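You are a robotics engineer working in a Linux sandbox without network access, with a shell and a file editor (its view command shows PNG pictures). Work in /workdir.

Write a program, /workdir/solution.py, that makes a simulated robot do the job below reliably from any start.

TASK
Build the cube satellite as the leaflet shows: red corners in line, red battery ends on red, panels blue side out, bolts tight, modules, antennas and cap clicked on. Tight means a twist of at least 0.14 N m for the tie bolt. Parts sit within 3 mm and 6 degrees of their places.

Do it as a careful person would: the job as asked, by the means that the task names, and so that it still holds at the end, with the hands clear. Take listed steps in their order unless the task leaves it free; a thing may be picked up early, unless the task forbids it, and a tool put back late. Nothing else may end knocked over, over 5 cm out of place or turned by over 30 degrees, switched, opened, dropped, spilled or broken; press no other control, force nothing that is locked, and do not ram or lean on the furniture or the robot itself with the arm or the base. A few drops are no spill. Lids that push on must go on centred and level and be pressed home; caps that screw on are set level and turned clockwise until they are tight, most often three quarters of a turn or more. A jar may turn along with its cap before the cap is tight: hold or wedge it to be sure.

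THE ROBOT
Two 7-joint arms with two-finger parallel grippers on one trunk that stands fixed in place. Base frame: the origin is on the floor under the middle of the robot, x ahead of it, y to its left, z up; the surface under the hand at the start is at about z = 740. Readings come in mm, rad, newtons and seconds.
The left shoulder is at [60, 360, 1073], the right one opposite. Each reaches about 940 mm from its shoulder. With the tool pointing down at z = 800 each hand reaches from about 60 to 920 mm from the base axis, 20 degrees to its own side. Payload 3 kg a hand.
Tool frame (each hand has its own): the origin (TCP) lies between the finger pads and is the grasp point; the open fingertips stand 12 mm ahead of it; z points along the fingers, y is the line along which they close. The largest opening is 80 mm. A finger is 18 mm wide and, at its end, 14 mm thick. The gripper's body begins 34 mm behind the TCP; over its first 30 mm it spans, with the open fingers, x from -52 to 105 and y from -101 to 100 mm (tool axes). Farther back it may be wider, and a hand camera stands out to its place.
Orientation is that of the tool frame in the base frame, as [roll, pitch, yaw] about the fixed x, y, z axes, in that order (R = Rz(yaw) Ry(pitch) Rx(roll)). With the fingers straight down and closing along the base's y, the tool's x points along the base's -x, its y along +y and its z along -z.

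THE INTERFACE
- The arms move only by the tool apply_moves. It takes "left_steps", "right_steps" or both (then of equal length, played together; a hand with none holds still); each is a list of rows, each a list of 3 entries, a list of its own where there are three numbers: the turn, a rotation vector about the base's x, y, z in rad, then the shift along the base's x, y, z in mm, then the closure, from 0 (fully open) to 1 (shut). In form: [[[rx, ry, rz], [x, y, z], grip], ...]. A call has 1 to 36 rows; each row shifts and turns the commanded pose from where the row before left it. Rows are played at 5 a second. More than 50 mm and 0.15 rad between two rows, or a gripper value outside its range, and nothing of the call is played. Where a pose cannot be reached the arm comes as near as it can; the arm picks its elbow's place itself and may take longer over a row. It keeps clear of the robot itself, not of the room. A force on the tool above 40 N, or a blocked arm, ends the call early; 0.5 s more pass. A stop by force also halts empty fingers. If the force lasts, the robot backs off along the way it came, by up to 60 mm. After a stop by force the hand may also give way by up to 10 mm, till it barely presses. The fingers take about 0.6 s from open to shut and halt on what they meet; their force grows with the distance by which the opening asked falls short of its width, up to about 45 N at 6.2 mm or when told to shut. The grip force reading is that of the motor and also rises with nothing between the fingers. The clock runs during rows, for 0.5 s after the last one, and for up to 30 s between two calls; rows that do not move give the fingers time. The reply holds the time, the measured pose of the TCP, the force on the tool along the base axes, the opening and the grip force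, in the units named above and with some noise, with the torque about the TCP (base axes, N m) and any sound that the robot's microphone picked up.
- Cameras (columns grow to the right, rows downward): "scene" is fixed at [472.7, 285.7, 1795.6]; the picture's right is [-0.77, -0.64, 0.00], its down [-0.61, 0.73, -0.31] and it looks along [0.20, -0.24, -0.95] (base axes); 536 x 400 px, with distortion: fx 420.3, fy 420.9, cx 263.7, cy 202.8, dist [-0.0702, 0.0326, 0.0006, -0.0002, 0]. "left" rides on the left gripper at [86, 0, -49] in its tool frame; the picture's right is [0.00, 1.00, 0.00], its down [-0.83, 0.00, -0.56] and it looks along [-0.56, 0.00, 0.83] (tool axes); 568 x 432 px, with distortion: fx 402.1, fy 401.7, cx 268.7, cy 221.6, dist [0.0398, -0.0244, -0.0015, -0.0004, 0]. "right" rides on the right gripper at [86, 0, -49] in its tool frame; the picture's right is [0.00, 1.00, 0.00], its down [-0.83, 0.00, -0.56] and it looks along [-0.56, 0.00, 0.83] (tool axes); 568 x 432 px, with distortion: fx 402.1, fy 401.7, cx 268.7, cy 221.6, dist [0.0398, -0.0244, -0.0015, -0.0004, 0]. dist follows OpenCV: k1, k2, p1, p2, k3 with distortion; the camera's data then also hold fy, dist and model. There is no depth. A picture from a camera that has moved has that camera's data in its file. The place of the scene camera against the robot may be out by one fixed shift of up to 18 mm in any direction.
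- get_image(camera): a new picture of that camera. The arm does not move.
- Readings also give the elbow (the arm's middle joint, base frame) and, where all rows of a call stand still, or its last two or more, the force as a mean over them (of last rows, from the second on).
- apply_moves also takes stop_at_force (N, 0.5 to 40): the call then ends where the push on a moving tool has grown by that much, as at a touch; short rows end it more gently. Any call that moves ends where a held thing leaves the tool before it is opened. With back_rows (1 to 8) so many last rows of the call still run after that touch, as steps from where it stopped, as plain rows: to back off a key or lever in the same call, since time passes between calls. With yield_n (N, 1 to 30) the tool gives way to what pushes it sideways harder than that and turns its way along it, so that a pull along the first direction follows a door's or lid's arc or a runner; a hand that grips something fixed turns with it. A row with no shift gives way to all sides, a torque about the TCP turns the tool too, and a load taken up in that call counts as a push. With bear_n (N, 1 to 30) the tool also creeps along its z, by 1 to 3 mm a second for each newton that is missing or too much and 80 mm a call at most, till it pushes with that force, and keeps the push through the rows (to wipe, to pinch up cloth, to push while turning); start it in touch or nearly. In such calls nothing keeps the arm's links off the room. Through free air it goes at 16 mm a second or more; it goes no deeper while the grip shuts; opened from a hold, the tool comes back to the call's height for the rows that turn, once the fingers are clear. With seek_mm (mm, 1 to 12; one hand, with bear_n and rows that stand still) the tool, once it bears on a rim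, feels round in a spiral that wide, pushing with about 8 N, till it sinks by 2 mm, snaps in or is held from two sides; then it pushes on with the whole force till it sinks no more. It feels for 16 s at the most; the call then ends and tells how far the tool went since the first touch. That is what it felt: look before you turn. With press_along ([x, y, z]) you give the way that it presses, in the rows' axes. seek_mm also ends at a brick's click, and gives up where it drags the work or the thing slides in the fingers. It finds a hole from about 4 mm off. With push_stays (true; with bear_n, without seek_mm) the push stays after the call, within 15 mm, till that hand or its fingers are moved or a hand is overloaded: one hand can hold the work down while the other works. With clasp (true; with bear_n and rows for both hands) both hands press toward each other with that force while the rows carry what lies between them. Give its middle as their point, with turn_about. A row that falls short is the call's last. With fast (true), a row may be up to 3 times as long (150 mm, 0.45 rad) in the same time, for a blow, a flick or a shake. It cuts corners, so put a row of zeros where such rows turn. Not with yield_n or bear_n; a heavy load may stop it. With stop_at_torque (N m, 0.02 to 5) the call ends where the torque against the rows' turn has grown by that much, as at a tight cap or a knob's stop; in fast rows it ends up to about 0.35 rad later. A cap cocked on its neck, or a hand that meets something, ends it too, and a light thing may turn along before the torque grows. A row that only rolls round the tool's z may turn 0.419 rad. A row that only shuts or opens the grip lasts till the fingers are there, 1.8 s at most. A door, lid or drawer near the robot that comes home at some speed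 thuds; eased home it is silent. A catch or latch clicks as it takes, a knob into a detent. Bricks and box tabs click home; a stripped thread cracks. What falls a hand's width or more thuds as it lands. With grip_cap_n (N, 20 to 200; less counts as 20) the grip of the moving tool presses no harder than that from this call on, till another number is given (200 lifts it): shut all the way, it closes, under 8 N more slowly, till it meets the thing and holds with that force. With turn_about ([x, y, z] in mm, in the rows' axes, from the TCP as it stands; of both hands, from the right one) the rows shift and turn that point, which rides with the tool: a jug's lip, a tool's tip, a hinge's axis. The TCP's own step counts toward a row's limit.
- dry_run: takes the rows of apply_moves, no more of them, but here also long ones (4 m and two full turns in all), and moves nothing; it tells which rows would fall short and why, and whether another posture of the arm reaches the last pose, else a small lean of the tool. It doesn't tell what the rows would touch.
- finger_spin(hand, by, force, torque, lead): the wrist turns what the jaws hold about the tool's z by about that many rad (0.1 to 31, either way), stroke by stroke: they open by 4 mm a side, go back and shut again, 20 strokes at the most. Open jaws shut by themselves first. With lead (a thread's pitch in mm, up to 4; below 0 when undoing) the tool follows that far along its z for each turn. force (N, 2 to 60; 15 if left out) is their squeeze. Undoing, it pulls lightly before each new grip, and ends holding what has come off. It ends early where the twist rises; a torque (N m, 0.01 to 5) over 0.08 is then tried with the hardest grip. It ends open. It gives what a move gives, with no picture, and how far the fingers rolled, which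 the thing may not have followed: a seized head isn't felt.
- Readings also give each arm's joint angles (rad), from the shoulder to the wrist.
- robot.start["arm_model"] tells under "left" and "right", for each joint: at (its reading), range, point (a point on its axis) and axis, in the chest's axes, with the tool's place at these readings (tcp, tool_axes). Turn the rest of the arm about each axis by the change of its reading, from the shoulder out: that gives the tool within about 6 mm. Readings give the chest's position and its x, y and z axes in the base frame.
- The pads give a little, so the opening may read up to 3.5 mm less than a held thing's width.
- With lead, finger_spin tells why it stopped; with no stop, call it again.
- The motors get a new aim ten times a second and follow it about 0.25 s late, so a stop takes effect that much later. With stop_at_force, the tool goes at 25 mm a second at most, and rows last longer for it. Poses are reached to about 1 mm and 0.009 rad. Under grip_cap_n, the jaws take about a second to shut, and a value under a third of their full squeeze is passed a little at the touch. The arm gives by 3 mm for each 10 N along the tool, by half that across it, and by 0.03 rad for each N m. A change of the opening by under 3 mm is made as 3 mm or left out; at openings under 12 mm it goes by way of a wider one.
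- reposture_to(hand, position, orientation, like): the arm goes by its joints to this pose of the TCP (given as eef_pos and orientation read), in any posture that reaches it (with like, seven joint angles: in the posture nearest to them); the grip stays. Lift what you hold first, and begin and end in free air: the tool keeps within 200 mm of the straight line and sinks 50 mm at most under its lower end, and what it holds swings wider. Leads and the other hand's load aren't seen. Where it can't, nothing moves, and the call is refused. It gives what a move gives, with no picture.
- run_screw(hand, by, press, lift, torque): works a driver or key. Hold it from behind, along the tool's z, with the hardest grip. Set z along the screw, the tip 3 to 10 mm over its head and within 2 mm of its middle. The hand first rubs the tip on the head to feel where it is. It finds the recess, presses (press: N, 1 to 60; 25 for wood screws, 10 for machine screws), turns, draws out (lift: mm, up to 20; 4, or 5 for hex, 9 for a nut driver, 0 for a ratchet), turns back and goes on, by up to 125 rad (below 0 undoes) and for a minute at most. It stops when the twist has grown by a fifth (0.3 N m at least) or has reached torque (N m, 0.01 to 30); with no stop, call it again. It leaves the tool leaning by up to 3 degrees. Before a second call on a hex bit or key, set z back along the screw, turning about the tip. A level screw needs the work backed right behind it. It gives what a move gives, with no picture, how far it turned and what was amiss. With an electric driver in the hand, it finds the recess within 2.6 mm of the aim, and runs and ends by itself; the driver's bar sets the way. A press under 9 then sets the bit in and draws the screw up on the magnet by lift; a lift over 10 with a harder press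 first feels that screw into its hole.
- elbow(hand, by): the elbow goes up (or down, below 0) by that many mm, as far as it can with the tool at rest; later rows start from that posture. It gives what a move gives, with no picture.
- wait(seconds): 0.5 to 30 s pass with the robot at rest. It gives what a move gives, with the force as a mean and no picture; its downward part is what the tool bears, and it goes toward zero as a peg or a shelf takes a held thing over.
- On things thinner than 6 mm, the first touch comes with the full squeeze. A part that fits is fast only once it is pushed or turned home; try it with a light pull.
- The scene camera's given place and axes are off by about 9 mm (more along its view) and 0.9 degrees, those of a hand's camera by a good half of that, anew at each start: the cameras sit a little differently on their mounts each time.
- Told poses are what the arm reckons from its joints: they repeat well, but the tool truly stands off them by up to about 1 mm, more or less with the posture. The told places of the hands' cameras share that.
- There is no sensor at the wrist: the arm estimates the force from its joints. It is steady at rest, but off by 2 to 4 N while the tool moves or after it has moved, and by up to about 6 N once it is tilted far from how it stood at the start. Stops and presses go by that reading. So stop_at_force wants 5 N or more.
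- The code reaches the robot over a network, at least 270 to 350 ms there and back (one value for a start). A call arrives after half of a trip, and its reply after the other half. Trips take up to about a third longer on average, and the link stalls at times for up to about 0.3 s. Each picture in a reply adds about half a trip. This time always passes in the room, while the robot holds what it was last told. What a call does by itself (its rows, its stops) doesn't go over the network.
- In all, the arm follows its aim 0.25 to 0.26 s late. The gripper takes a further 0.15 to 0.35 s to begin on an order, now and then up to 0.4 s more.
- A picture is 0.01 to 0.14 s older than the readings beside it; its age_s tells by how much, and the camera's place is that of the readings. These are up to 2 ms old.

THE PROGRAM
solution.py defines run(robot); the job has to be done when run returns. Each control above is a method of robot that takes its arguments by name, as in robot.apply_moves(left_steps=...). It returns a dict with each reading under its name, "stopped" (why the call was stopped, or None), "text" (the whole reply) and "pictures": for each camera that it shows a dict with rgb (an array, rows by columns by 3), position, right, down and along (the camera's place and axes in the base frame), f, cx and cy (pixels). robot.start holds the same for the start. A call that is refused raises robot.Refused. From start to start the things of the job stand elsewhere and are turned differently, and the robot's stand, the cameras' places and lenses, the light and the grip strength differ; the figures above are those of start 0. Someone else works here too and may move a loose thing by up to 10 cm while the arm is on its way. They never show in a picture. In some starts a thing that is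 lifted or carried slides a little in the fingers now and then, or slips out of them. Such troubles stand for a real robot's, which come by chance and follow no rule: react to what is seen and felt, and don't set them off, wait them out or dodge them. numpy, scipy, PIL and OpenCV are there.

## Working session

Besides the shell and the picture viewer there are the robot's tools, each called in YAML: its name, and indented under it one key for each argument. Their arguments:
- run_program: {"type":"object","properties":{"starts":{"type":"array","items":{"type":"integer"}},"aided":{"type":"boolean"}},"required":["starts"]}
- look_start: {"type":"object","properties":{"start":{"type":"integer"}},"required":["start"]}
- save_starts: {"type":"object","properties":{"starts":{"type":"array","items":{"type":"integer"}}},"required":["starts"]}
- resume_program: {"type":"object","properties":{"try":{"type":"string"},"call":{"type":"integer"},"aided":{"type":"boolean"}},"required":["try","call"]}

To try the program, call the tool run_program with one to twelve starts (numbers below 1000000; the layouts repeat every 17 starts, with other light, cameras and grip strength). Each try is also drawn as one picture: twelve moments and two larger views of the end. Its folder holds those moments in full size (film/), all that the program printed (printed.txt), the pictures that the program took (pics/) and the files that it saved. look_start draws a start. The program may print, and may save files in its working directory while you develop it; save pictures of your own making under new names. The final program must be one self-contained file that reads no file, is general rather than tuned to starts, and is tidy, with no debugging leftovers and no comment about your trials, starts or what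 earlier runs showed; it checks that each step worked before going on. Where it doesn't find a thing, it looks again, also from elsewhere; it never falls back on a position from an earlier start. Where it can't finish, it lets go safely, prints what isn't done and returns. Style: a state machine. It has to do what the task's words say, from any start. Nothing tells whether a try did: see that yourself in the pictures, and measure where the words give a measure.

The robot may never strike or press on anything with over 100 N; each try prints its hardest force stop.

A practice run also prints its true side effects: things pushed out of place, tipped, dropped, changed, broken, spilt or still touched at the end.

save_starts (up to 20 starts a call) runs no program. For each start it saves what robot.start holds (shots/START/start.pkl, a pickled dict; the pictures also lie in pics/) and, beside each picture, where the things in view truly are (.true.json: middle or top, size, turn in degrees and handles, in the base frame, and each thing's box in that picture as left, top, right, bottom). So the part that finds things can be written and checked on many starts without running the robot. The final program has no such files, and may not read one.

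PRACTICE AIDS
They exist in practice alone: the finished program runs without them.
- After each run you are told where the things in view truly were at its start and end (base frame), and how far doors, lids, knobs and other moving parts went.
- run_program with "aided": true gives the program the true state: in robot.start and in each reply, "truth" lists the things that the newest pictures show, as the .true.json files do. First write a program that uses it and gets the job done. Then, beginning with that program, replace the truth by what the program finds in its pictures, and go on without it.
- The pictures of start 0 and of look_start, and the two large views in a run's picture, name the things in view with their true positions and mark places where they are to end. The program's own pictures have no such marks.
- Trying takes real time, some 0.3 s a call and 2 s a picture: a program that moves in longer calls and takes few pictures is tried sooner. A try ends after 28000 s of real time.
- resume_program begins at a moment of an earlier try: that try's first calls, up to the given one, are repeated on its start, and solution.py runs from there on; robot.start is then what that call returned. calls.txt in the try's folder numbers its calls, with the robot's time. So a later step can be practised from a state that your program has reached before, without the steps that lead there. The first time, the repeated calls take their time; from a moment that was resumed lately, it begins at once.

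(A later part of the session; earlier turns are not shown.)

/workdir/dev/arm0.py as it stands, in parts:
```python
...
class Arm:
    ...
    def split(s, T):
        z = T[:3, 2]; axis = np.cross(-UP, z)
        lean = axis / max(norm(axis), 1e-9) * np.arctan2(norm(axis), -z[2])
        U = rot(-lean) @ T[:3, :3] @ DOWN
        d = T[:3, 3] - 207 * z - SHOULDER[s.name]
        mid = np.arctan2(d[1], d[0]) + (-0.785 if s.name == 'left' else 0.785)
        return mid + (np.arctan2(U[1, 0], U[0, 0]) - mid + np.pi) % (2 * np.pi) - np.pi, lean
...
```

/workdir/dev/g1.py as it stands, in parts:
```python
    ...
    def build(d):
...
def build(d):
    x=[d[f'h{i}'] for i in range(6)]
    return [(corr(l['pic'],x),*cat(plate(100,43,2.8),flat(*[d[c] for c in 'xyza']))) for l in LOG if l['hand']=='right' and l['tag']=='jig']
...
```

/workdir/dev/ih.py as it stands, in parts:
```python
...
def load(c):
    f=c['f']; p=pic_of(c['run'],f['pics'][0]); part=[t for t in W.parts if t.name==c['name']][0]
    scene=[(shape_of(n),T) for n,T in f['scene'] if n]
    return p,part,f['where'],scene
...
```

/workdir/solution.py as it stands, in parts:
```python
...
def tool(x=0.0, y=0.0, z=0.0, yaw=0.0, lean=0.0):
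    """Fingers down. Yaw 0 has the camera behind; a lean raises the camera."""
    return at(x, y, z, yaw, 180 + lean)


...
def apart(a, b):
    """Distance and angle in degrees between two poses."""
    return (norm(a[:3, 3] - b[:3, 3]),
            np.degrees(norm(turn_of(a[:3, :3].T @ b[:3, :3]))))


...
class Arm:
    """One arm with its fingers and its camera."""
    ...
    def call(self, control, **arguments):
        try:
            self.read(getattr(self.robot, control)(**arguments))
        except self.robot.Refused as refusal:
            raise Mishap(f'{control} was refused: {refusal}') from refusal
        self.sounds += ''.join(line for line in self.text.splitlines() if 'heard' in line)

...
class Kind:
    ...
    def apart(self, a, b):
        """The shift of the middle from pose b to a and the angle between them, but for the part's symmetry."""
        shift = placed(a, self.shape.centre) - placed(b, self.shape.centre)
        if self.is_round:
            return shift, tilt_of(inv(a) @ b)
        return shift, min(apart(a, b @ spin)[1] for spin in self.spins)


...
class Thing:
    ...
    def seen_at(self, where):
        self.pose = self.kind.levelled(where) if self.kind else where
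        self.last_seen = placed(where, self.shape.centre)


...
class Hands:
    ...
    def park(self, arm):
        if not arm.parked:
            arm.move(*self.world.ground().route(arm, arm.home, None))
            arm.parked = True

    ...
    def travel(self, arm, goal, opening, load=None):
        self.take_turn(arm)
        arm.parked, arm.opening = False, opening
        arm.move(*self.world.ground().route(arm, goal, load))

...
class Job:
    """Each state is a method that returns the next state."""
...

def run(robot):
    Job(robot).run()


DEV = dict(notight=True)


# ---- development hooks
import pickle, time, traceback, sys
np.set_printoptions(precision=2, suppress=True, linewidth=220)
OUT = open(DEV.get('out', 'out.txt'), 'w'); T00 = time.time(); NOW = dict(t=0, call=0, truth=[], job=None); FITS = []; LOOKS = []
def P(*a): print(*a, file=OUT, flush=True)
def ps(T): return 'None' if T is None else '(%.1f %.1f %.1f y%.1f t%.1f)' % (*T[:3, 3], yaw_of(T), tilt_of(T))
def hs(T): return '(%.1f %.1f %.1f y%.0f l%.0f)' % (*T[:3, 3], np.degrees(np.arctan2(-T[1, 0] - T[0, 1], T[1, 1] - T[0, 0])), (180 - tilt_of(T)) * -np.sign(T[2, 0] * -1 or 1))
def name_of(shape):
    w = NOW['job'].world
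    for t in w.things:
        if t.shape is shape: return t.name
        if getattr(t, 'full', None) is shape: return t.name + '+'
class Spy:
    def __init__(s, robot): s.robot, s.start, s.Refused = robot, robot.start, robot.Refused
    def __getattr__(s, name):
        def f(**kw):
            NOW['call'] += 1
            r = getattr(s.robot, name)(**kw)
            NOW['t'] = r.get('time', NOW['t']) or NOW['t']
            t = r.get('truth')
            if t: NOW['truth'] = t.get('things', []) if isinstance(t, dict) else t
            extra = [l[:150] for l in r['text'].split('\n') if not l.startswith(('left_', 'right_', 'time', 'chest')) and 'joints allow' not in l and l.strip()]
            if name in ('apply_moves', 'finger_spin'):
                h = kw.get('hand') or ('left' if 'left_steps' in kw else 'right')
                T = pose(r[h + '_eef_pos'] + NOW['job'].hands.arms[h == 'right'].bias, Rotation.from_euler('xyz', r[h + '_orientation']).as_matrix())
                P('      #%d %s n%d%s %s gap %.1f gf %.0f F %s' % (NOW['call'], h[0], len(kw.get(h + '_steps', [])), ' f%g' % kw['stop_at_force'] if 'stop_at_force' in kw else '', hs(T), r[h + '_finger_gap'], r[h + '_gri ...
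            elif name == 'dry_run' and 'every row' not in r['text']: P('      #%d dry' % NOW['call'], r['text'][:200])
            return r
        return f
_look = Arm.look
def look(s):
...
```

View /workdir/tmp/m.png

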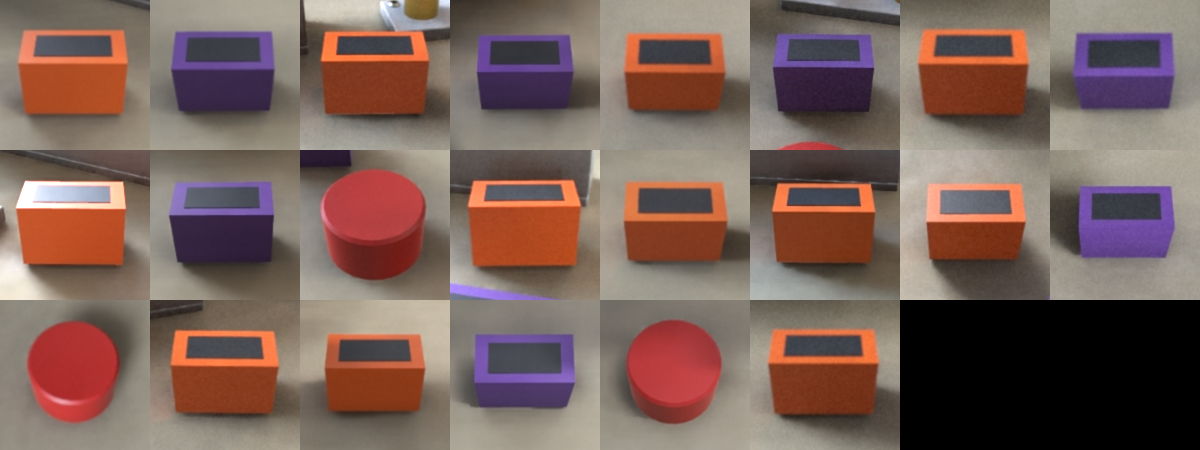

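```bash
cd /workdir; cat dev/build.py dev/snap.py dev/all.sh; cat dev/mock.py; nproc; cat src/a_geometry.py
```

```text
"""build.py [final | 'DEV dict source' | @file]"""
import glob,sys
src=''.join(open(f).read() for f in sorted(glob.glob('/workdir/src/[a-y]_*.py')))
arg=sys.argv[1] if len(sys.argv)>1 else '{}'
if arg!='final': src+='\n\n'+(open(arg[1:]).read() if arg[0]=='@' else 'DEV = '+arg)+'\n'+open('/workdir/dev/hooks.py').read()
compile(src,'solution.py','exec'); open('/workdir/solution.py','w').write(src); print(len(src.splitlines()),'lines')
"""snap.py RUN call ['extra DEV items']: build for resume"""
import sys,pickle,os
S=pickle.load(open(f'/workdir/runs/{sys.argv[1]}/snaps.pkl','rb')); c=int(sys.argv[2])
if c not in S: print(sorted(S)); sys.exit()
open('/workdir/tmp/dev.txt','w').write('import pickle\nDEV = dict(snap=%r, %s)\n'%(pickle.dumps(S[c]),sys.argv[3] if len(sys.argv)>3 else ''))
os.system('python3 /workdir/dev/build.py @/workdir/tmp/dev.txt')
#!/bin/bash
# all.sh slip seedoffset layouts...
slip=$1; off=$2; shift 2; rm -rf /workdir/tmp/src_snap; 
for l in "$@"; do echo $l; done | xargs -P 2 -I{} sh -c "timeout 600 python3 /workdir/dev/mock.py {} $slip \$(({}+$off)) \"dict(save=False)\" 2>&1 | tail -3 | grep -v 'is built' | cut -c1-600"
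"""mock.py layout [slip] [seed] [only]: kinematic stand-in for the robot"""
import os; os.environ['OMP_NUM_THREADS']=os.environ['OPENBLAS_NUM_THREADS']='1'
exec(open('/workdir/dev/t.py').read()); cv2.setNumThreads(1)
RGB=dict(grey=(150,150,155),red=(190,40,45),dark=(40,40,45),yellow=(205,165,25),green=(35,120,70),blue=(35,80,180),orange=(220,95,30),purple=(105,55,160),teal=(30,140,145),brass=(170,140,70),gold=(170,150,90),slot=(80,80,85),thread=(200,200,200))
def render(scene,cam,f=402.,size=(568,432),c=(268.7,221.6)):
    u,v=np.meshgrid(np.arange(size[0],dtype='f4'),np.arange(size[1],dtype='f4'))
    rays=np.dstack([(u-c[0])/f,(v-c[1])/f,np.ones_like(u)])@np.float32(cam[:3,:3].T); eye=cam[:3,3]
    depth=(TABLE-eye[2])/np.minimum(rays[...,2],-1e-3); img=np.empty(u.shape+(3,),'f4'); img[:]=(150,143,133)
    light=unit(np.array([.35,.5,.8])); cs=np.array(list(itertools.product((-1,1),repeat=3)))
    for body,T in scene:
        e=placed(inv(T),eye); L=np.float32(light@T[:3,:3])
        for s in body.solids:
            q=(placed(T,s.middle+cs*s.half)-eye)@cam[:3,:3]
            if q[:,2].max()<5: continue
            p=q[:,:2]/np.maximum(q[:,2:],5)*f+c; lo=np.clip(p.min(0),0,size).astype(int); hi=np.clip(p.max(0)+2,0,size).astype(int)
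            if (hi<=lo).any(): continue
            sl=np.s_[lo[1]:hi[1],lo[0]:hi[0]]; d=rays[sl]@np.float32(T[:3,:3])+1e-7; o=np.float32(e-s.middle); h=np.float32(s.half)
            m=-o/d; w=h/abs(d); n3=m-w; near=n3.max(2); far=(m+w).min(2); k=n3.argmax(2); sh=-np.sign(np.take_along_axis(d,k[...,None],2)[...,0])*L[k]
            if s.is_round:
                a=d[...,0]**2+d[...,1]**2; b=o[0]*d[...,0]+o[1]*d[...,1]; r=np.sqrt(np.maximum(b*b-a*(o[0]**2+o[1]**2-h[0]**2),0)); t=(-b-r)/a
                side=t>n3[...,2]; near=np.maximum(n3[...,2],t); far=np.minimum((m+w)[...,2],(-b+r)/a)
                sh=np.where(side,((o[0]+t*d[...,0])*L[0]+(o[1]+t*d[...,1])*L[1])/h[0],-np.sign(d[...,2])*L[2])
            hit=(near<far)&(near>0)&(near<depth[sl]+.004); depth[sl][hit]=near[hit]; img[sl][hit]=(.85+.35*sh[hit,None])*RGB[str(s.colour)]
    return np.uint8(np.clip(cv2.GaussianBlur(img,(0,0),.6)+np.random.normal(0,1.5,img.shape),0,255))
def flat(p,G,s,h):
    if p.name=='panel' and abs(G[1,0])>.9:
        G=pose(axes=turn(np.cross(G[:3,0],Y*np.sign(G[1,0]))))@G; G[1,3]=0; s.gap[h]=1.5
    return G
class Mock:
    class Refused(Exception): pass
    def __init__(s,layout,slip,seed):
        s.rng=rng=np.random.default_rng(seed); s.slip=slip; s.w=w=World(); w.surveyed=True; s.t=0; s.notes=[]
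        st=pickle.load(open(f'/workdir/shots/{layout}/start.pkl','rb')); d=json.load(open(f'/workdir/shots/{layout}/pics/000_scene.true.json')); d=d if isinstance(d,list) else d['things']
        w.jig.pose=at(770,100,762)
        for h,p in zip(w.holders,((630,-70),(730,-115),(730,-265),(844,-170))):
            h.pose=at(*p,740)
            for part,slot in zip([q for q in w.parts if q.kind is h.holds],h.slots): part.pose=slot[0].pose@(at(pitch=rng.uniform(-3,3)) if part.name=='panel' else at(pitch=rng.uniform(-1,1),roll=rng.uniform(-1,1)) if part.name!='cell' else at())
        for p in w.parts:
            if p.pose is None and p.name!='cap': t=[t for t in d if t['name'].startswith(p.name[:3])][0]; p.pose=at(*t['centre'][:2],740,t['yaw']+90)
        cap=[p for p in w.parts if p.name=='cap'][0]; cap.pose=at(*[(725,-366),(656,-253),(670,-266),(641,-314),(611,-331),(597,-253),(618,-268),(634,-310),(650,-272),(635,-349),(588,-210),(705,-329),(571,-251),(665,-321),(622,-170),(694,-336),(732,-358)][layout],740)
        s.T={};s.gap={};s.held={};s.mount={};s.sh={}
        for h in ('left','right'):
            s.T[h]=pose(st[h+'_eef_pos'],Rotation.from_euler('xyz',st[h+'_orientation']).as_matrix()); s.gap[h]=80.; s.held[h]=None
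            s.mount[h]=MOUNT@pose(rng.normal(0,1,3)*(2.5,2.5,5),turn(rng.normal(0,.006,3)))
        s.start=dict(s.reply(),arm_model=st['arm_model'],pictures={h:s.pic(h) for h in s.T}); s.start['chest position']=st['chest position']
        s.arms={h:Arm(s,h) for h in s.T}; s.fuse=None; s.meddle=[p for p in w.parts if p.name in('yellow deck','blue deck','orange module','cap','top plate') and rng.random()<slip]
        s.places=w.places+[p for h in w.holders for sl in h.slots for p in sl]; s.g=None
        for p in w.parts: p.turns=0
    def reply(s,stopped=None,text=''):
        r=dict(stopped=stopped,text=(stopped or '')+'\n'+text,time=round(s.t,1))
        for h in s.T: r.update({h+'_eef_pos':s.T[h][:3,3].round(1).tolist(),h+'_orientation':Rotation.from_matrix(s.T[h][:3,:3]).as_euler('xyz').round(3).tolist(),h+'_finger_gap':s.gap[h],h+'_gripper_force':0,h+'_contact_force':[0,0,0]})
        return r
    def pic(s,h):
        scene=s.w.scene()+[(Body([q for k in (1,-1) for g in [s.gap[h]/2] for q in (box(8.75,(k*g,k*(g+9.35)),(-5.5,9.7),'dark'),box(8.7,(k*(g+9.35),k*(g+14)),(-34,9.5)),box(8.7,(k*g,k*(g+9.35)),(-34,-5.5)))]),s.T[h])]+[(v[0].shape,s.T[k]@v[1]) for k,v in s.held.items() if v]
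        c=s.T[h]@MOUNT; return dict(rgb=render(scene,s.T[h]@s.mount[h]),position=c[:3,3],right=c[:3,0],down=c[:3,1],along=c[:3,2],f=402.,cx=268.7,cy=221.6)
    def get_image(s,camera):
        s.t+=.5; p=s.pic(camera); np.savez_compressed(f"{DIR}/{NOW['call']:03d}_{camera}",**p) if os.environ.get('PICS') else 0
        return dict(s.reply(),pictures={camera:p},truth=[dict(name=p.name,centre=placed(p.pose,p.shape.centre).round(1),yaw=round(yaw_of(p.pose),1),tilt=round(float(tilt_of(p.pose)),1)) for p in s.w.parts if p.pose is not None]+[dict(name=v[0].name,centre=placed(s.T[k]@v[1],v[0].shape.centre).round(1),yaw=0,tilt=0) for k,v in s.held.items() if v])
    def dry_run(s,**kw): return dict(text='every row is in reach')
    def note(s,m): s.notes.append(m); P('   @@',m)
    def slot_of(s,part,T):
        for pl in s.places:
            if pl.kind is part.kind and pl.host.pose is not None and (pl.host.kind is None or pl.host.place):
                d=T[:3,3]-pl.pose[:3,3]; tol={'cell':2.6,'bolt':1.3,'panel':1.4}.get(part.name,.8)+(1.5 if pl not in s.w.places else 0)
                if norm(d[:2])<tol+(2 if d[2]<pl.mouth-3 else 0) and part.kind.apart(T,pl.pose)[1]<5 and d[2]<pl.mouth+8: return pl
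    def ground(s):
        if s.g is None: s.g=s.w.ground()
        return s.g
    def drop(s,h,tumble):
        part,G=s.held[h]; T=s.T[h]@G; s.held[h]=None; pl=s.slot_of(part,T); g=s.ground()
        if pl:
            part.pose=shifted(min(pl.pose@part.kind.spins,key=lambda q:apart(q,T)[1]),UP*(2 if part.kind.clicks and not part.fast and pl in s.w.places else 4 if part.name=='bolt' and pl in s.w.places else 0)+np.r_[s.rng.normal(0,.15,2),0]); part.place=pl if pl in s.w.places else None
        else:
            rests=part.kind.rests; rests=[r for r in rests if abs(r[2,2])<.5] if part.name in('bolt','antenna') else [part.kind.lying(at(pitch=90))] if part.name=='panel' else rests
            c=placed(T,part.shape.centre)
            if tumble and len(rests)>1: R=at(yaw=s.rng.uniform(0,360))@rests[s.rng.integers(len(rests))]; c[:2]+=s.rng.normal(0,10,2)
            else: R=min((at(yaw=y)@r@sp for r in rests for sp in part.kind.spins for y in range(0,360,3)),key=lambda q:apart(q,T)[1])
            R=shifted(R,c-placed(R,part.shape.centre)); part.pose=shifted(R,UP*g.lift(part.shape,R,0))
            if tumble and part.shape.lowest(part.pose)>TABLE+1 and s.rng.random()<.7: s.shove(part,40); part.pose=part.kind.lying(part.pose,TABLE)
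            s.note('%s lies at %s'%(part.name,ps(part.pose)))
        s.g=None
    def shove(s,part,r):
        g=s.w.ground(part)
        for k in range(500):
            T=part.kind.lying(shifted(part.pose,turn(UP*s.rng.uniform(0,7))@X*(r+k/4)),TABLE)
            if g.lift(part.shape,T,12)<12.1 and 570<T[0,3]<900: part.pose=T; s.g=None; return
    def jaws(s,h,want):
        if s.held[h]:
            if want>s.gap[h]+1: s.drop(h,False); s.gap[h]=want
            return
        if want<s.gap[h]-1:
            for p in s.w.parts:
                if p.pose is None or norm(p.pose[:3,3]-s.T[h][:3,3])>130: continue
                q=placed(inv(s.T[h])@p.pose,p.shape.skin); q=q[(abs(q[:,0])<8.75)&(q[:,2]<12)&(q[:,2]>-5)&(abs(q[:,1])<s.gap[h]/2)]
                if len(q) and np.ptp(q[:,1])>want:
                    G=shifted(inv(s.T[h])@p.pose,-Y*(q[:,1].max()+q[:,1].min())/2); s.gap[h]=float(np.ptp(q[:,1])-.5); G=flat(p,G,s,h); s.held[h]=(p,G); p.pose=p.place=None; p.fast=False; s.g=None
                    s.fuse=int(s.rng.integers(4,25)) if s.rng.random()<s.slip and p.name not in('panel','bolt','antenna') else None; return
        s.gap[h]=want
    def apply_moves(s,left_steps=None,right_steps=None,stop_at_force=None):
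        h='left' if left_steps else 'right'; rows=left_steps or right_steps; s.t+=.85; text=''; hit=False
        assert 1<=len(rows)<=36
        for r,d,g in rows:
            assert norm(d)<=50 and norm(r)<=.15 and 0<=g<=1,(r,d,g)
            s.t+=max(.2,norm(d)/25 if stop_at_force else 0); s.jaws(h,80*(1-g)); T=pose(s.T[h][:3,3]+d,turn(r)@s.T[h][:3,:3])
            if s.arms[h].slack(T)<0: s.note('short of reach %.0f'%s.arms[h].slack(T))
            for p in list(s.meddle):
                if p.pose is not None and norm(p.pose[:3,3]-T[:3,3])<120: s.meddle.remove(p); s.shove(p,s.rng.uniform(60,100)); s.note('moved '+p.name)
            need=s.ground().hand_lift(T,s.gap[h],0,0)
            if s.held[h]:
                p,G=s.held[h]; pl=s.slot_of(p,T@G); firm=(stop_at_force or 0)>15
                own=pl.pose[2,3]+(2 if p.kind.clicks and not(firm or p.fast) and pl in s.w.places else 0)-(T@G)[2,3] if pl else s.ground().lift(p.shape,T@G,0)
                if pl and firm and own>-.5 and p.kind.clicks and not p.fast: p.fast=True; text+='heard: snap\n'
                need=max(need,own)
            elif (stop_at_force or 0)>15 and need>0:
                for p in s.w.parts:
                    if p.place and p.kind.clicks and not p.fast and norm(p.pose[:2,3]-T[:2,3])<16: p.fast=True; p.pose=shifted(p.pose,-2*UP); s.g=None; text+='heard: snap\n'; need-=2
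            if need>.3 and d[2]<0 and stop_at_force: s.T[h]=shifted(T,UP*need); return s.reply('the force on the tool changed',text)
            if need>.6 and not hit and not(d[2]>0 and norm(d[:2])<.3) and norm(d)>.5: hit=True; s.note('COLLISION %.1f at %s'%(need,hs(T)))
            s.T[h]=T
            if s.held[h] and s.fuse is not None:
                s.fuse-=1
                if s.fuse<0: s.note('slip'); s.drop(h,True); s.gap[h]=0; return s.reply('the held thing left the tool',text)
        return s.reply(None,text)
    def finger_spin(s,hand,by,force,torque,lead):
        s.t+=30
        for p in s.w.parts:
            if p.name=='bolt' and p.place and norm(placed(p.pose,(0,0,105))-placed(s.T[hand],(0,0,8)))<4:
                d=min(by,31-p.turns); p.turns+=d; p.pose=shifted(p.pose,-UP*d/7.85); s.T[hand]=shifted(s.T[hand],-UP*d/7.85); s.g=None; s.gap[hand]=27.; p.fast=p.turns>=31
                return s.reply(None,'fingers rolled: %.2f\n'%d+('the twist at the wrist rose to the torque asked for' if p.fast else ''))
        s.note('spin on nothing'); return s.reply()
if __name__=='__main__':
    a=sys.argv[1:]+[None]*4; layout,slip,seed=int(a[0]),float(a[1] or 0),int(a[2] or a[0])
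    DIR=f'/workdir/tmp/mock/{layout}_{seed}'; os.makedirs(DIR,exist_ok=True); os.chdir(DIR)
    DEV=eval(a[3] or '{}'); exec(open('/workdir/dev/hooks.py').read())
    m=Mock(layout,slip,seed); run(m)
    print(layout,seed,'undone',[p.name for p in m.w.parts if not p.place or (p.kind.clicks or p.name=='bolt') and not p.fast],m.notes)
2
"""Builds the cube satellite of the leaflet with two arms and their cameras.

Every thing is a shape of boxes and cylinders. The shapes are fitted to the
pictures, on the table and in the fingers, and grips and ways are planned
against them. The state machine at the end takes each part through
find, pick, carry, set, secure and check. Lengths are in mm.
"""
import contextlib
import functools
import itertools
import re
from collections import namedtuple

import cv2
import numpy as np
from numpy.linalg import inv, norm
from scipy.ndimage import maximum_filter1d
from scipy.optimize import least_squares
from scipy.spatial.transform import Rotation

# ---------------------------------------------------------------- geometry

X, Y, UP = np.eye(3)
TABLE = 740.0


def turn(vector):
    return Rotation.from_rotvec(vector).as_matrix()


def turn_of(matrix):
    return Rotation.from_matrix(matrix).as_rotvec()


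def pose(point=(0, 0, 0), axes=np.eye(3)):
    result = np.eye(4)
    result[:3, :3], result[:3, 3] = axes, point
    return result


def at(x=0.0, y=0.0, z=0.0, yaw=0.0, pitch=0.0, roll=0.0):
    """A pose from a place and three angles in degrees."""
    angles = Rotation.from_euler('xyz', (roll, pitch, yaw), degrees=True)
    return pose((x, y, z), angles.as_matrix())


def tool(x=0.0, y=0.0, z=0.0, yaw=0.0, lean=0.0):
    """Fingers down. Yaw 0 has the camera behind; a lean raises the camera."""
    return at(x, y, z, yaw, 180 + lean)


def shifted(where, by):
    result = np.array(where)
    result[..., :3, 3] += by
    return result


def placed(where, points):
    return np.asarray(points) @ where[:3, :3].T + where[:3, 3]


def unit(vectors):
    return vectors / (norm(vectors, axis=-1, keepdims=True) + 1e-9)


def nudged(where, twist, frame):
    """The pose after a small shift and turn given in another frame."""
    return frame @ pose(twist[:3], turn(twist[3:])) @ inv(frame) @ where


def apart(a, b):
    """Distance and angle in degrees between two poses."""
    return (norm(a[:3, 3] - b[:3, 3]),
            np.degrees(norm(turn_of(a[:3, :3].T @ b[:3, :3]))))


def halfway(a, b):
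    return pose((a[:3, 3] + b[:3, 3]) / 2, a[:3, :3] @ turn(turn_of(a[:3, :3].T @ b[:3, :3]) / 2))


def tilt_of(where):
    return np.degrees(np.arccos(np.clip(where[..., 2, 2], -1, 1)))


def yaw_of(where):
    return np.degrees(np.arctan2(where[1, 0], where[0, 0]))
```

```bash
cd /workdir; python3 - <<'EOF'
import pickle,numpy as np,os
L=pickle.load(open('runs/030_start1/looks.pkl','rb'))['looks']; S=pickle.load(open('runs/030_start1/snaps.pkl','rb')); s0=S[min(S)]
seq=[(l['side'],l['hand'].tolist()) for l in L if l['call']<=306]
L4=pickle.load(open('runs/030_start4/looks.pkl','rb'))['looks']
key=pickle.load(open('shots/1/start.pkl','rb'))['right_eef_pos']
src='''import pickle
DEV = dict(save=False)
SEQ=%r
THINGS=%r
KEY=%r
'''%(seq,[None if t[0] is None else t[0].tolist() for t in s0['things']],list(key))
open('tmp/dev.txt','w').write(src); os.system('python3 dev/build.py @tmp/dev.txt')
open('solution.py','a').write('''
def run(robot):
    job=NOW['job']=Job(Spy(robot)); w=job.world; w.surveyed=True; H=job.hands
    for t,T in zip(w.things,THINGS):
        if T is not None: t.seen_at(np.array(T))
    mine='right' if norm(np.subtract(robot.start['right_eef_pos'],KEY))<1 else 'left'
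    a=H.arms[mine=='right']; like=robot.start[mine+'_joint angles']; last={}
    rd=Arm.read
    def read(s,r): rd(s,r); last.update(r)
    Arm.read=read
    def show(n): print(n,hs(a.pose),np.round(last[mine+'_joint angles'],1).tolist(),np.round(last[mine+'_elbow']).astype(int).tolist(),'t%.0f'%last['time'],[l[:110] for l in last['text'].split('\\n') if not l.startswith(('left_','right_','time','chest')) and l.strip() and 'joints allow' not in l] or '')
    def go(T,n):
        try: H.travel(a,T,80)
        except Mishap as m: print('MISHAP',m)
        show(n)
    prev=None
    for side,T in SEQ:
        T=np.array(T)
        if side!=mine:
            if not a.parked and prev is not None: H.park(a); show('park')
        elif prev is None or a.parked or apart(T,prev)[0]>30 or apart(T,prev)[1]>10: go(T,'go'); prev=T
    if mine=='right':
        pick=prev; put=tool(770.3,51.8,937,-90,24)
        go(put,'put'); go(pick,'back')
        for by in (100,300):
            try: a.call('elbow',hand=mine,by=by); a.aim=a.pose; show('elbow')
            except Mishap as m: print(m)
        go(put,'put'); go(pick,'back')
        stage=tool(640,-200,1030,180,24); go(stage,'stage')
        for T in (stage,tool(640,-100,1030,-90,24)):
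            try: a.call('reposture_to',hand=mine,position=T[:3,3].tolist(),orientation=Rotation.from_matrix(T[:3,:3]).as_euler('xyz').tolist(),like=like); a.aim=a.pose; show('reposture')
            except Mishap as m: print(m)
        go(put,'put'); go(pick,'back'); go(put,'put')
    else:
        a.call('elbow',hand=mine,by=300); a.aim=a.pose; show('elbow')
''')
EOF
```

```text
1963 lines
```

run_program:
  starts: [1,18]
  aided: true

```text
start 1: the program ran to its end; ended at 167 s after 42 calls; force stops 0; side effects: none; picture: runs/031_start1/film.png
truly, at the start (base frame, mm): yellow battery deck middle [636.0, 279.0, 757.0], turned -73.0 degrees; green computer deck middle [681.0, 480.0, 757.0], turned -121.0 degrees; blue radio deck middle [779.0, 287.0, 757.0], turned -112.0 degrees; top plate middle [837.0, 447.0, 751.0], turned -87.0 degrees; battery cell middle [609.0, -70.0, 755.0], turned -90.0 degrees; battery cell middle [651.0, -70.0, 755.0], turned -90.0 degrees; solar panel middle [820.0, -124.0, 785.0], turned -90.0 degrees; solar panel middle [820.0, -216.0, 785.0], turned -90.0 degrees; solar panel middle [868.0, -124.0, 785.0], turned -90.0 degrees; solar panel middle [870.0, -216.0, 785.0], turned -90.0 degrees; orange plug in module middle [663.0, -137.0, 750.0], turned -62.0 degrees; purple plug in module middle [643.0, -191.0, 750.0], turned -75.0 degrees; tie bolt middle [730.0, -50.0, 800.0], turned -90.0 degrees; tie bolt middle [730.0, -94.0, 800.0], turned -90.0 degrees; tie bolt middle [730.0, -138.0, 800.0], turned -90.0 degrees; tie bolt middle [730.0, -182.0, 800.0], turned -90.0 degrees
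truly, at the end (base frame, mm): yellow battery deck middle [636.0, 279.0, 757.0], turned -73.0 degrees; green computer deck middle [681.0, 480.0, 757.0], turned -121.0 degrees; blue radio deck middle [779.0, 287.0, 757.0], turned -112.0 degrees; top plate middle [837.0, 447.0, 751.0], turned -87.0 degrees; battery cell middle [609.0, -70.0, 755.0], turned -90.0 degrees; battery cell middle [651.0, -70.0, 755.0], turned -90.0 degrees; solar panel middle [820.0, -124.0, 785.0], turned -90.0 degrees; solar panel middle [820.0, -216.0, 785.0], turned -90.0 degrees; solar panel middle [868.0, -124.0, 785.0], turned -90.0 degrees; solar panel middle [870.0, -216.0, 785.0], turned -90.0 degrees; orange plug in module middle [663.0, -137.0, 750.0], turned -62.0 degrees; purple plug in module middle [643.0, -191.0, 750.0], turned -75.0 degrees; tie bolt middle [730.0, -50.0, 800.0], turned -90.0 degrees; tie bolt middle [730.0, -94.0, 800.0], turned -90.0 degrees; tie bolt middle [730.0, -138.0, 800.0], turned -90.0 degrees; tie bolt middle [730.0, -182.0, 800.0], turned -90.0 degrees
 945.0 y16 l2) [0.3, 0.7, -0.0, 1.3, 0.0, 1.1, -0.0] [320, -279, 1253] t31 
park (400.0 -520.7 1002.5 y0 l-0) [-0.1, -0.5, -0.4, 2.7, -0.2, 0.9, -0.3] [-15, -384, 1390] t36 
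go (696.2 -124.4 994.3 y20 l12) [0.3, 0.6, 0.0, 1.3, -0.0, 1.4, 0.0] [295, -276, 1283] t41 
go (695.7 -267.4 977.0 y8 l12) [0.2, 0.5, -0.0, 1.6, 0.0, 1.3, -0.0] [280, -323, 1311] t43 
go (781.8 -179.9 972.9 y14 l4) [0.2, 0.8, -0.0, 1.1, 0.0, 1.3, 0.0] [334, -291, 1237] t46 
park (400.7 -520.3 1003.8 y-0 l-0) [-0.1, -0.5, -0.3, 2.7, -0.2, 0.9, -0.3] [-13, -380, 1391] t51 
go (819.9 -217.9 863.7 y-90 l36) [0.1, 1.0, -0.1, 1.1, 0.8, 1.1, 1.2] [367, -333, 1180] t56 
go (766.6 147.3 938.3 y180 l36) [0.6, 1.0, 0.1, 1.0, -0.6, 0.7, -2.1] [311, -170, 1162] t66 
go (821.9 -125.4 864.7 y180 l6) [0.1, 1.0, 0.3, 1.0, -0.3, 1.0, -2.7] [366, -295, 1165] t69 
go (822.1 -216.3 847.4 y0 l6) [0.2, 1.2, -0.1, 0.8, 0.1, 1.3, 0.1] [376, -295, 1124] t76 
go (819.2 -216.0 861.8 y180 l36) [0.1, 0.8, 0.0, 1.6, -0.8, 0.1, -2.2] [342, -326, 1234] t83 
go (815.1 100.8 937.0 y180 l36) [0.5, 1.1, 0.1, 0.8, -0.6, 0.7, -2.2] [331, -188, 1136] t86 
go (867.3 -123.5 860.9 y-180 l24) [0.1, 1.1, 0.3, 1.1, -0.5, 0.6, -2.6] [369, -297, 1156] t89 
put (771.7 51.7 937.2 y-90 l24) [0.5, 1.0, -0.2, 0.9, 0.6, 1.1, 1.8] [333, -213, 1175] t99 
back (866.8 -124.0 861.7 y-180 l24) [0.1, 1.1, 0.2, 1.1, -0.5, 0.6, -2.6] [369, -296, 1157] t109 
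elbow (866.8 -124.0 861.5 y180 l24) [0.1, 1.1, 0.2, 1.1, -0.5, 0.6, -2.6] [369, -296, 1157] t110 ['right hand out of reach, approached as far as the arm can: row 1']
elbow (866.8 -124.0 861.5 y180 l24) [0.1, 1.1, 0.2, 1.1, -0.5, 0.6, -2.6] [369, -296, 1157] t111 ['right hand out of reach, approached as far as the arm can: row 1']
put (771.7 51.7 937.2 y-90 l24) [0.5, 1.0, -0.2, 0.9, 0.6, 1.1, 1.8] [333, -212, 1174] t121 
back (867.3 -124.1 861.3 y180 l24) [0.1, 1.1, 0.2, 1.1, -0.5, 0.6, -2.6] [369, -296, 1158] t131 
stage (640.0 -199.4 1029.7 y180 l24) [-0.1, 0.1, 0.3, 2.2, -0.3, 0.4, -2.6] [159, -339, 1383] t134 
reposture (639.9 -200.3 1029.7 y-180 l24) [-1.1, 0.8, 1.6, 2.2, -1.3, 0.9, -2.1] [228, -525, 1300] t137 
reposture (640.1 -99.8 1030.4 y-90 l24) [1.2, 0.4, -0.9, 1.9, 0.8, 1.1, 1.4] [185, -234, 1347] t144 
put (770.3 52.0 935.9 y-90 l24) [0.8, 1.1, -0.7, 0.9, 1.0, 1.2, 1.7] [317, -179, 1160] t147 
back (865.1 -123.3 860.7 y180 l24) [0.5, 1.1, -0.4, 1.1, 0.3, 0.6, -2.9] [346, -226, 1157] t157 
put (770.4 51.5 936.1 y-90 l24) [0.8, 1.1, -0.7, 0.9, 1.0, 1.2, 1.7] [318, -180, 1160] t167

start 18: the program ran to its end; ended at 149 s after 43 calls; force stops 0; side effects: none; picture: runs/031_start18/film.png
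truly, at the start (base frame, mm): yellow battery deck middle [636.0, 279.0, 757.0], turned -73.0 degrees; green computer deck middle [681.0, 480.0, 757.0], turned -121.0 degrees; blue radio deck middle [779.0, 287.0, 757.0], turned -112.0 degrees; top plate middle [837.0, 447.0, 751.0], turned -87.0 degrees; battery cell middle [609.0, -70.0, 755.0], turned -90.0 degrees; battery cell middle [651.0, -70.0, 755.0], turned -90.0 degrees; solar panel middle [820.0, -124.0, 785.0], turned -90.0 degrees; solar panel middle [820.0, -216.0, 785.0], turned -90.0 degrees; solar panel middle [868.0, -124.0, 785.0], turned -90.0 degrees; solar panel middle [870.0, -216.0, 785.0], turned -90.0 degrees; orange plug in module middle [663.0, -137.0, 750.0], turned -62.0 degrees; purple plug in module middle [643.0, -191.0, 750.0], turned -75.0 degrees; tie bolt middle [730.0, -50.0, 800.0], turned -90.0 degrees; tie bolt middle [730.0, -94.0, 800.0], turned -90.0 degrees; tie bolt middle [730.0, -138.0, 800.0], turned -90.0 degrees; tie bolt middle [730.0, -182.0, 800.0], turned -90.0 degrees
truly, at the end (base frame, mm): yellow battery deck middle [636.0, 279.0, 757.0], turned -73.0 degrees; green computer deck middle [681.0, 480.0, 757.0], turned -121.0 degrees; blue radio deck middle [779.0, 287.0, 757.0], turned -112.0 degrees; top plate middle [837.0, 447.0, 751.0], turned -87.0 degrees; battery cell middle [609.0, -70.0, 755.0], turned -90.0 degrees; battery cell middle [651.0, -70.0, 755.0], turned -90.0 degrees; solar panel middle [820.0, -124.0, 785.0], turned -90.0 degrees; solar panel middle [820.0, -216.0, 785.0], turned -90.0 degrees; solar panel middle [868.0, -124.0, 785.0], turned -90.0 degrees; solar panel middle [870.0, -216.0, 785.0], turned -90.0 degrees;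 orange plug in module middle [663.0, -137.0, 750.0], turned -62.0 degrees; purple plug in module middle [643.0, -191.0, 750.0], turned -75.0 degrees; tie bolt middle [730.0, -50.0, 800.0], turned -90.0 degrees; tie bolt middle [730.0, -94.0, 800.0], turned -90.0 degrees; tie bolt middle [730.0, -138.0, 800.0], turned -90.0 degrees; tie bolt middle [730.0, -182.0, 800.0], turned -90.0 degrees
, -0.2, 1.3, 0.1] [291, 242, 1271] t54 
park (400.8 521.0 1003.3 y0 l0) [-0.3, -0.4, -0.1, 2.7, -0.1, 0.9, -0.4] [2, 349, 1394] t59 
go (633.9 280.0 803.4 y-73 l-0) [0.0, 0.5, 0.1, 2.1, -0.1, 0.5, -1.0] [291, 349, 1303] t64 
go (770.2 101.4 802.8 y-89 l0) [0.2, 1.0, 0.2, 1.2, -0.2, 0.9, -1.1] [360, 276, 1171] t66 
go (606.7 -69.9 807.1 y-90 l-15) [0.6, 0.7, 0.1, 1.8, -0.4, 0.5, -0.5] [280, 197, 1251] t70 
go (801.3 99.2 814.6 y-90 l-0) [0.2, 1.1, 0.2, 1.0, -0.2, 1.1, -1.2] [369, 272, 1134] t73 
go (650.1 -69.6 806.3 y-0 l-0) [0.7, 0.9, -0.0, 1.4, 0.0, 0.9, 0.6] [299, 180, 1205] t77 
go (608.8 -68.3 784.3 y0 l0) [0.7, 0.8, -0.0, 1.6, 0.0, 0.7, 0.6] [287, 178, 1222] t79 
go (607.1 -70.0 807.1 y-90 l15) [0.6, 0.7, 0.1, 1.7, -0.5, 0.5, -0.5] [282, 199, 1250] t83 
go (740.0 100.1 814.1 y-90 l-0) [0.2, 0.9, 0.2, 1.4, -0.2, 0.9, -1.1] [348, 287, 1208] t86 
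go (691.6 473.7 806.3 y-122 l0) [-0.5, 0.7, 0.3, 1.8, -0.3, 0.7, -2.1] [305, 456, 1267] t90 
go (782.6 96.8 834.5 y-90 l-0) [0.2, 1.0, 0.2, 1.1, -0.2, 1.0, -1.1] [361, 280, 1171] t94 
go (660.7 -139.9 802.6 y28 l-20) [0.9, 1.1, -0.3, 1.2, -0.2, 0.8, 1.4] [267, 122, 1157] t100 
go (741.3 98.8 835.6 y1 l-20) [0.5, 0.7, -0.1, 1.7, -0.2, 0.4, 0.6] [309, 243, 1249] t104 
go (749.7 104.2 913.7 y-21 l12) [0.3, 0.9, 0.1, 1.0, -0.1, 1.4, 0.0] [348, 262, 1192] t106 
go (741.8 106.2 913.3 y45 l12) [0.3, 0.8, -0.0, 1.3, 0.2, 1.2, 1.0] [328, 271, 1237] t110 
go (751.3 94.5 913.6 y-86 l12) [0.3, 0.9, 0.2, 1.2, -0.4, 1.3, -0.9] [337, 264, 1217] t115 
go (743.7 100.0 872.2 y0 l0) [0.3, 0.8, 0.0, 1.4, -0.0, 1.0, 0.4] [327, 263, 1235] t119 
go (790.1 283.0 807.0 y-113 l-0) [-0.2, 1.0, 0.3, 1.4, -0.4, 0.9, -1.7] [363, 378, 1194] t123 
go (782.4 98.8 862.1 y-90 l0) [0.2, 1.0, 0.3, 1.1, -0.3, 1.1, -1.1] [359, 287, 1182] t126 
go (641.1 -190.8 802.5 y15 l-10) [0.8, 1.2, -0.1, 0.9, -0.1, 1.0, 1.1] [284, 128, 1123] t130 
go (743.1 99.9 863.7 y0 l-10) [0.4, 0.7, 0.0, 1.6, -0.1, 0.7, 0.5] [314, 261, 1253] t134 
go (749.9 104.1 941.9 y-21 l12) [0.3, 0.9, 0.1, 0.9, -0.1, 1.5, 0.0] [346, 263, 1197] t136 
go (742.0 106.1 941.9 y45 l12) [0.3, 0.8, -0.0, 1.3, 0.2, 1.2, 1.0] [323, 275, 1247] t140 
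go (743.3 100.3 900.2 y0 l0) [0.3, 0.8, 0.1, 1.4, -0.0, 1.0, 0.4] [321, 268, 1247] t142 
park (399.0 520.2 1003.2 y-0 l-0) [-0.2, -0.5, -0.3, 2.7, -0.2, 0.9, -0.3] [-11, 372, 1392] t147 
elbow (399.2 520.1 1003.1 y-0 l0) [-0.2, -0.5, -0.3, 2.7, -0.2, 0.9, -0.3] [-11, 372, 1392] t149 ['left hand out of reach, approached as far as the arm can: row 1']
```

```bash
cd /workdir; python3 - <<'EOF'
import cv2,numpy as np,glob,pickle
ims=[cv2.resize(cv2.imread(f'runs/030_start{k}/film/00_0s.png'),(320,240)) for k in (0,2,4,7,8,10,11,13)]
cv2.imwrite('tmp/m.png',np.vstack([np.hstack(ims[:4]),np.hstack(ims[4:])]))
for k in range(17):
    s=pickle.load(open(f'shots/{k}/start.pkl','rb')); print(k,np.round(s['left_eef_pos']),round(s['left_joint angles'][1],2),np.round(s['right_eef_pos']),round(s['right_joint angles'][1],2),end=' | ' if k%2==0 else '\n')
EOF
```

```text
0 [ 490.  182. 1050.] -0.22 [ 619. -223.  994.] 0.17 | 1 [ 551.  201. 1016.] -0.03 [ 521. -189. 1052.] -0.14
2 [ 629.  205. 1100.] 0.1 [ 600. -324. 1018.] 0.04 | 3 [ 501.  170. 1078.] -0.21 [ 635. -232. 1052.] 0.14
4 [ 483.  196. 1040.] -0.24 [ 519. -281. 1028.] -0.19 | 5 [ 530.  151. 1010.] -0.03 [ 594. -256. 1084.] -0.02
6 [ 579.  169. 1074.] 0.02 [ 588. -215. 1075.] -0.0 | 7 [ 492.  176. 1076.] -0.24 [ 568. -281. 1075.] -0.1
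8 [ 516.  193. 1033.] -0.14 [ 521. -195. 1097.] -0.19 | 9 [489. 244. 994.] -0.2 [ 574. -323. 1013.] -0.03
10 [ 608.  308. 1063.] 0.02 [ 467. -259. 1103.] -0.42 | 11 [ 618.  245. 1002.] 0.14 [ 483. -270. 1056.] -0.33
12 [ 575.  252. 1034.] -0.02 [ 510. -268. 1060.] -0.25 | 13 [ 564.  184. 1028.] 0.01 [ 617. -292. 1028.] 0.08
14 [ 638.  202. 1006.] 0.22 [ 557. -208. 1048.] -0.06 | 15 [ 535.  264. 1045.] -0.16 [ 481. -271. 1046.] -0.33
16 [ 661.  198. 1099.] 0.21 [ 478. -239. 1083.] -0.35 | 
```

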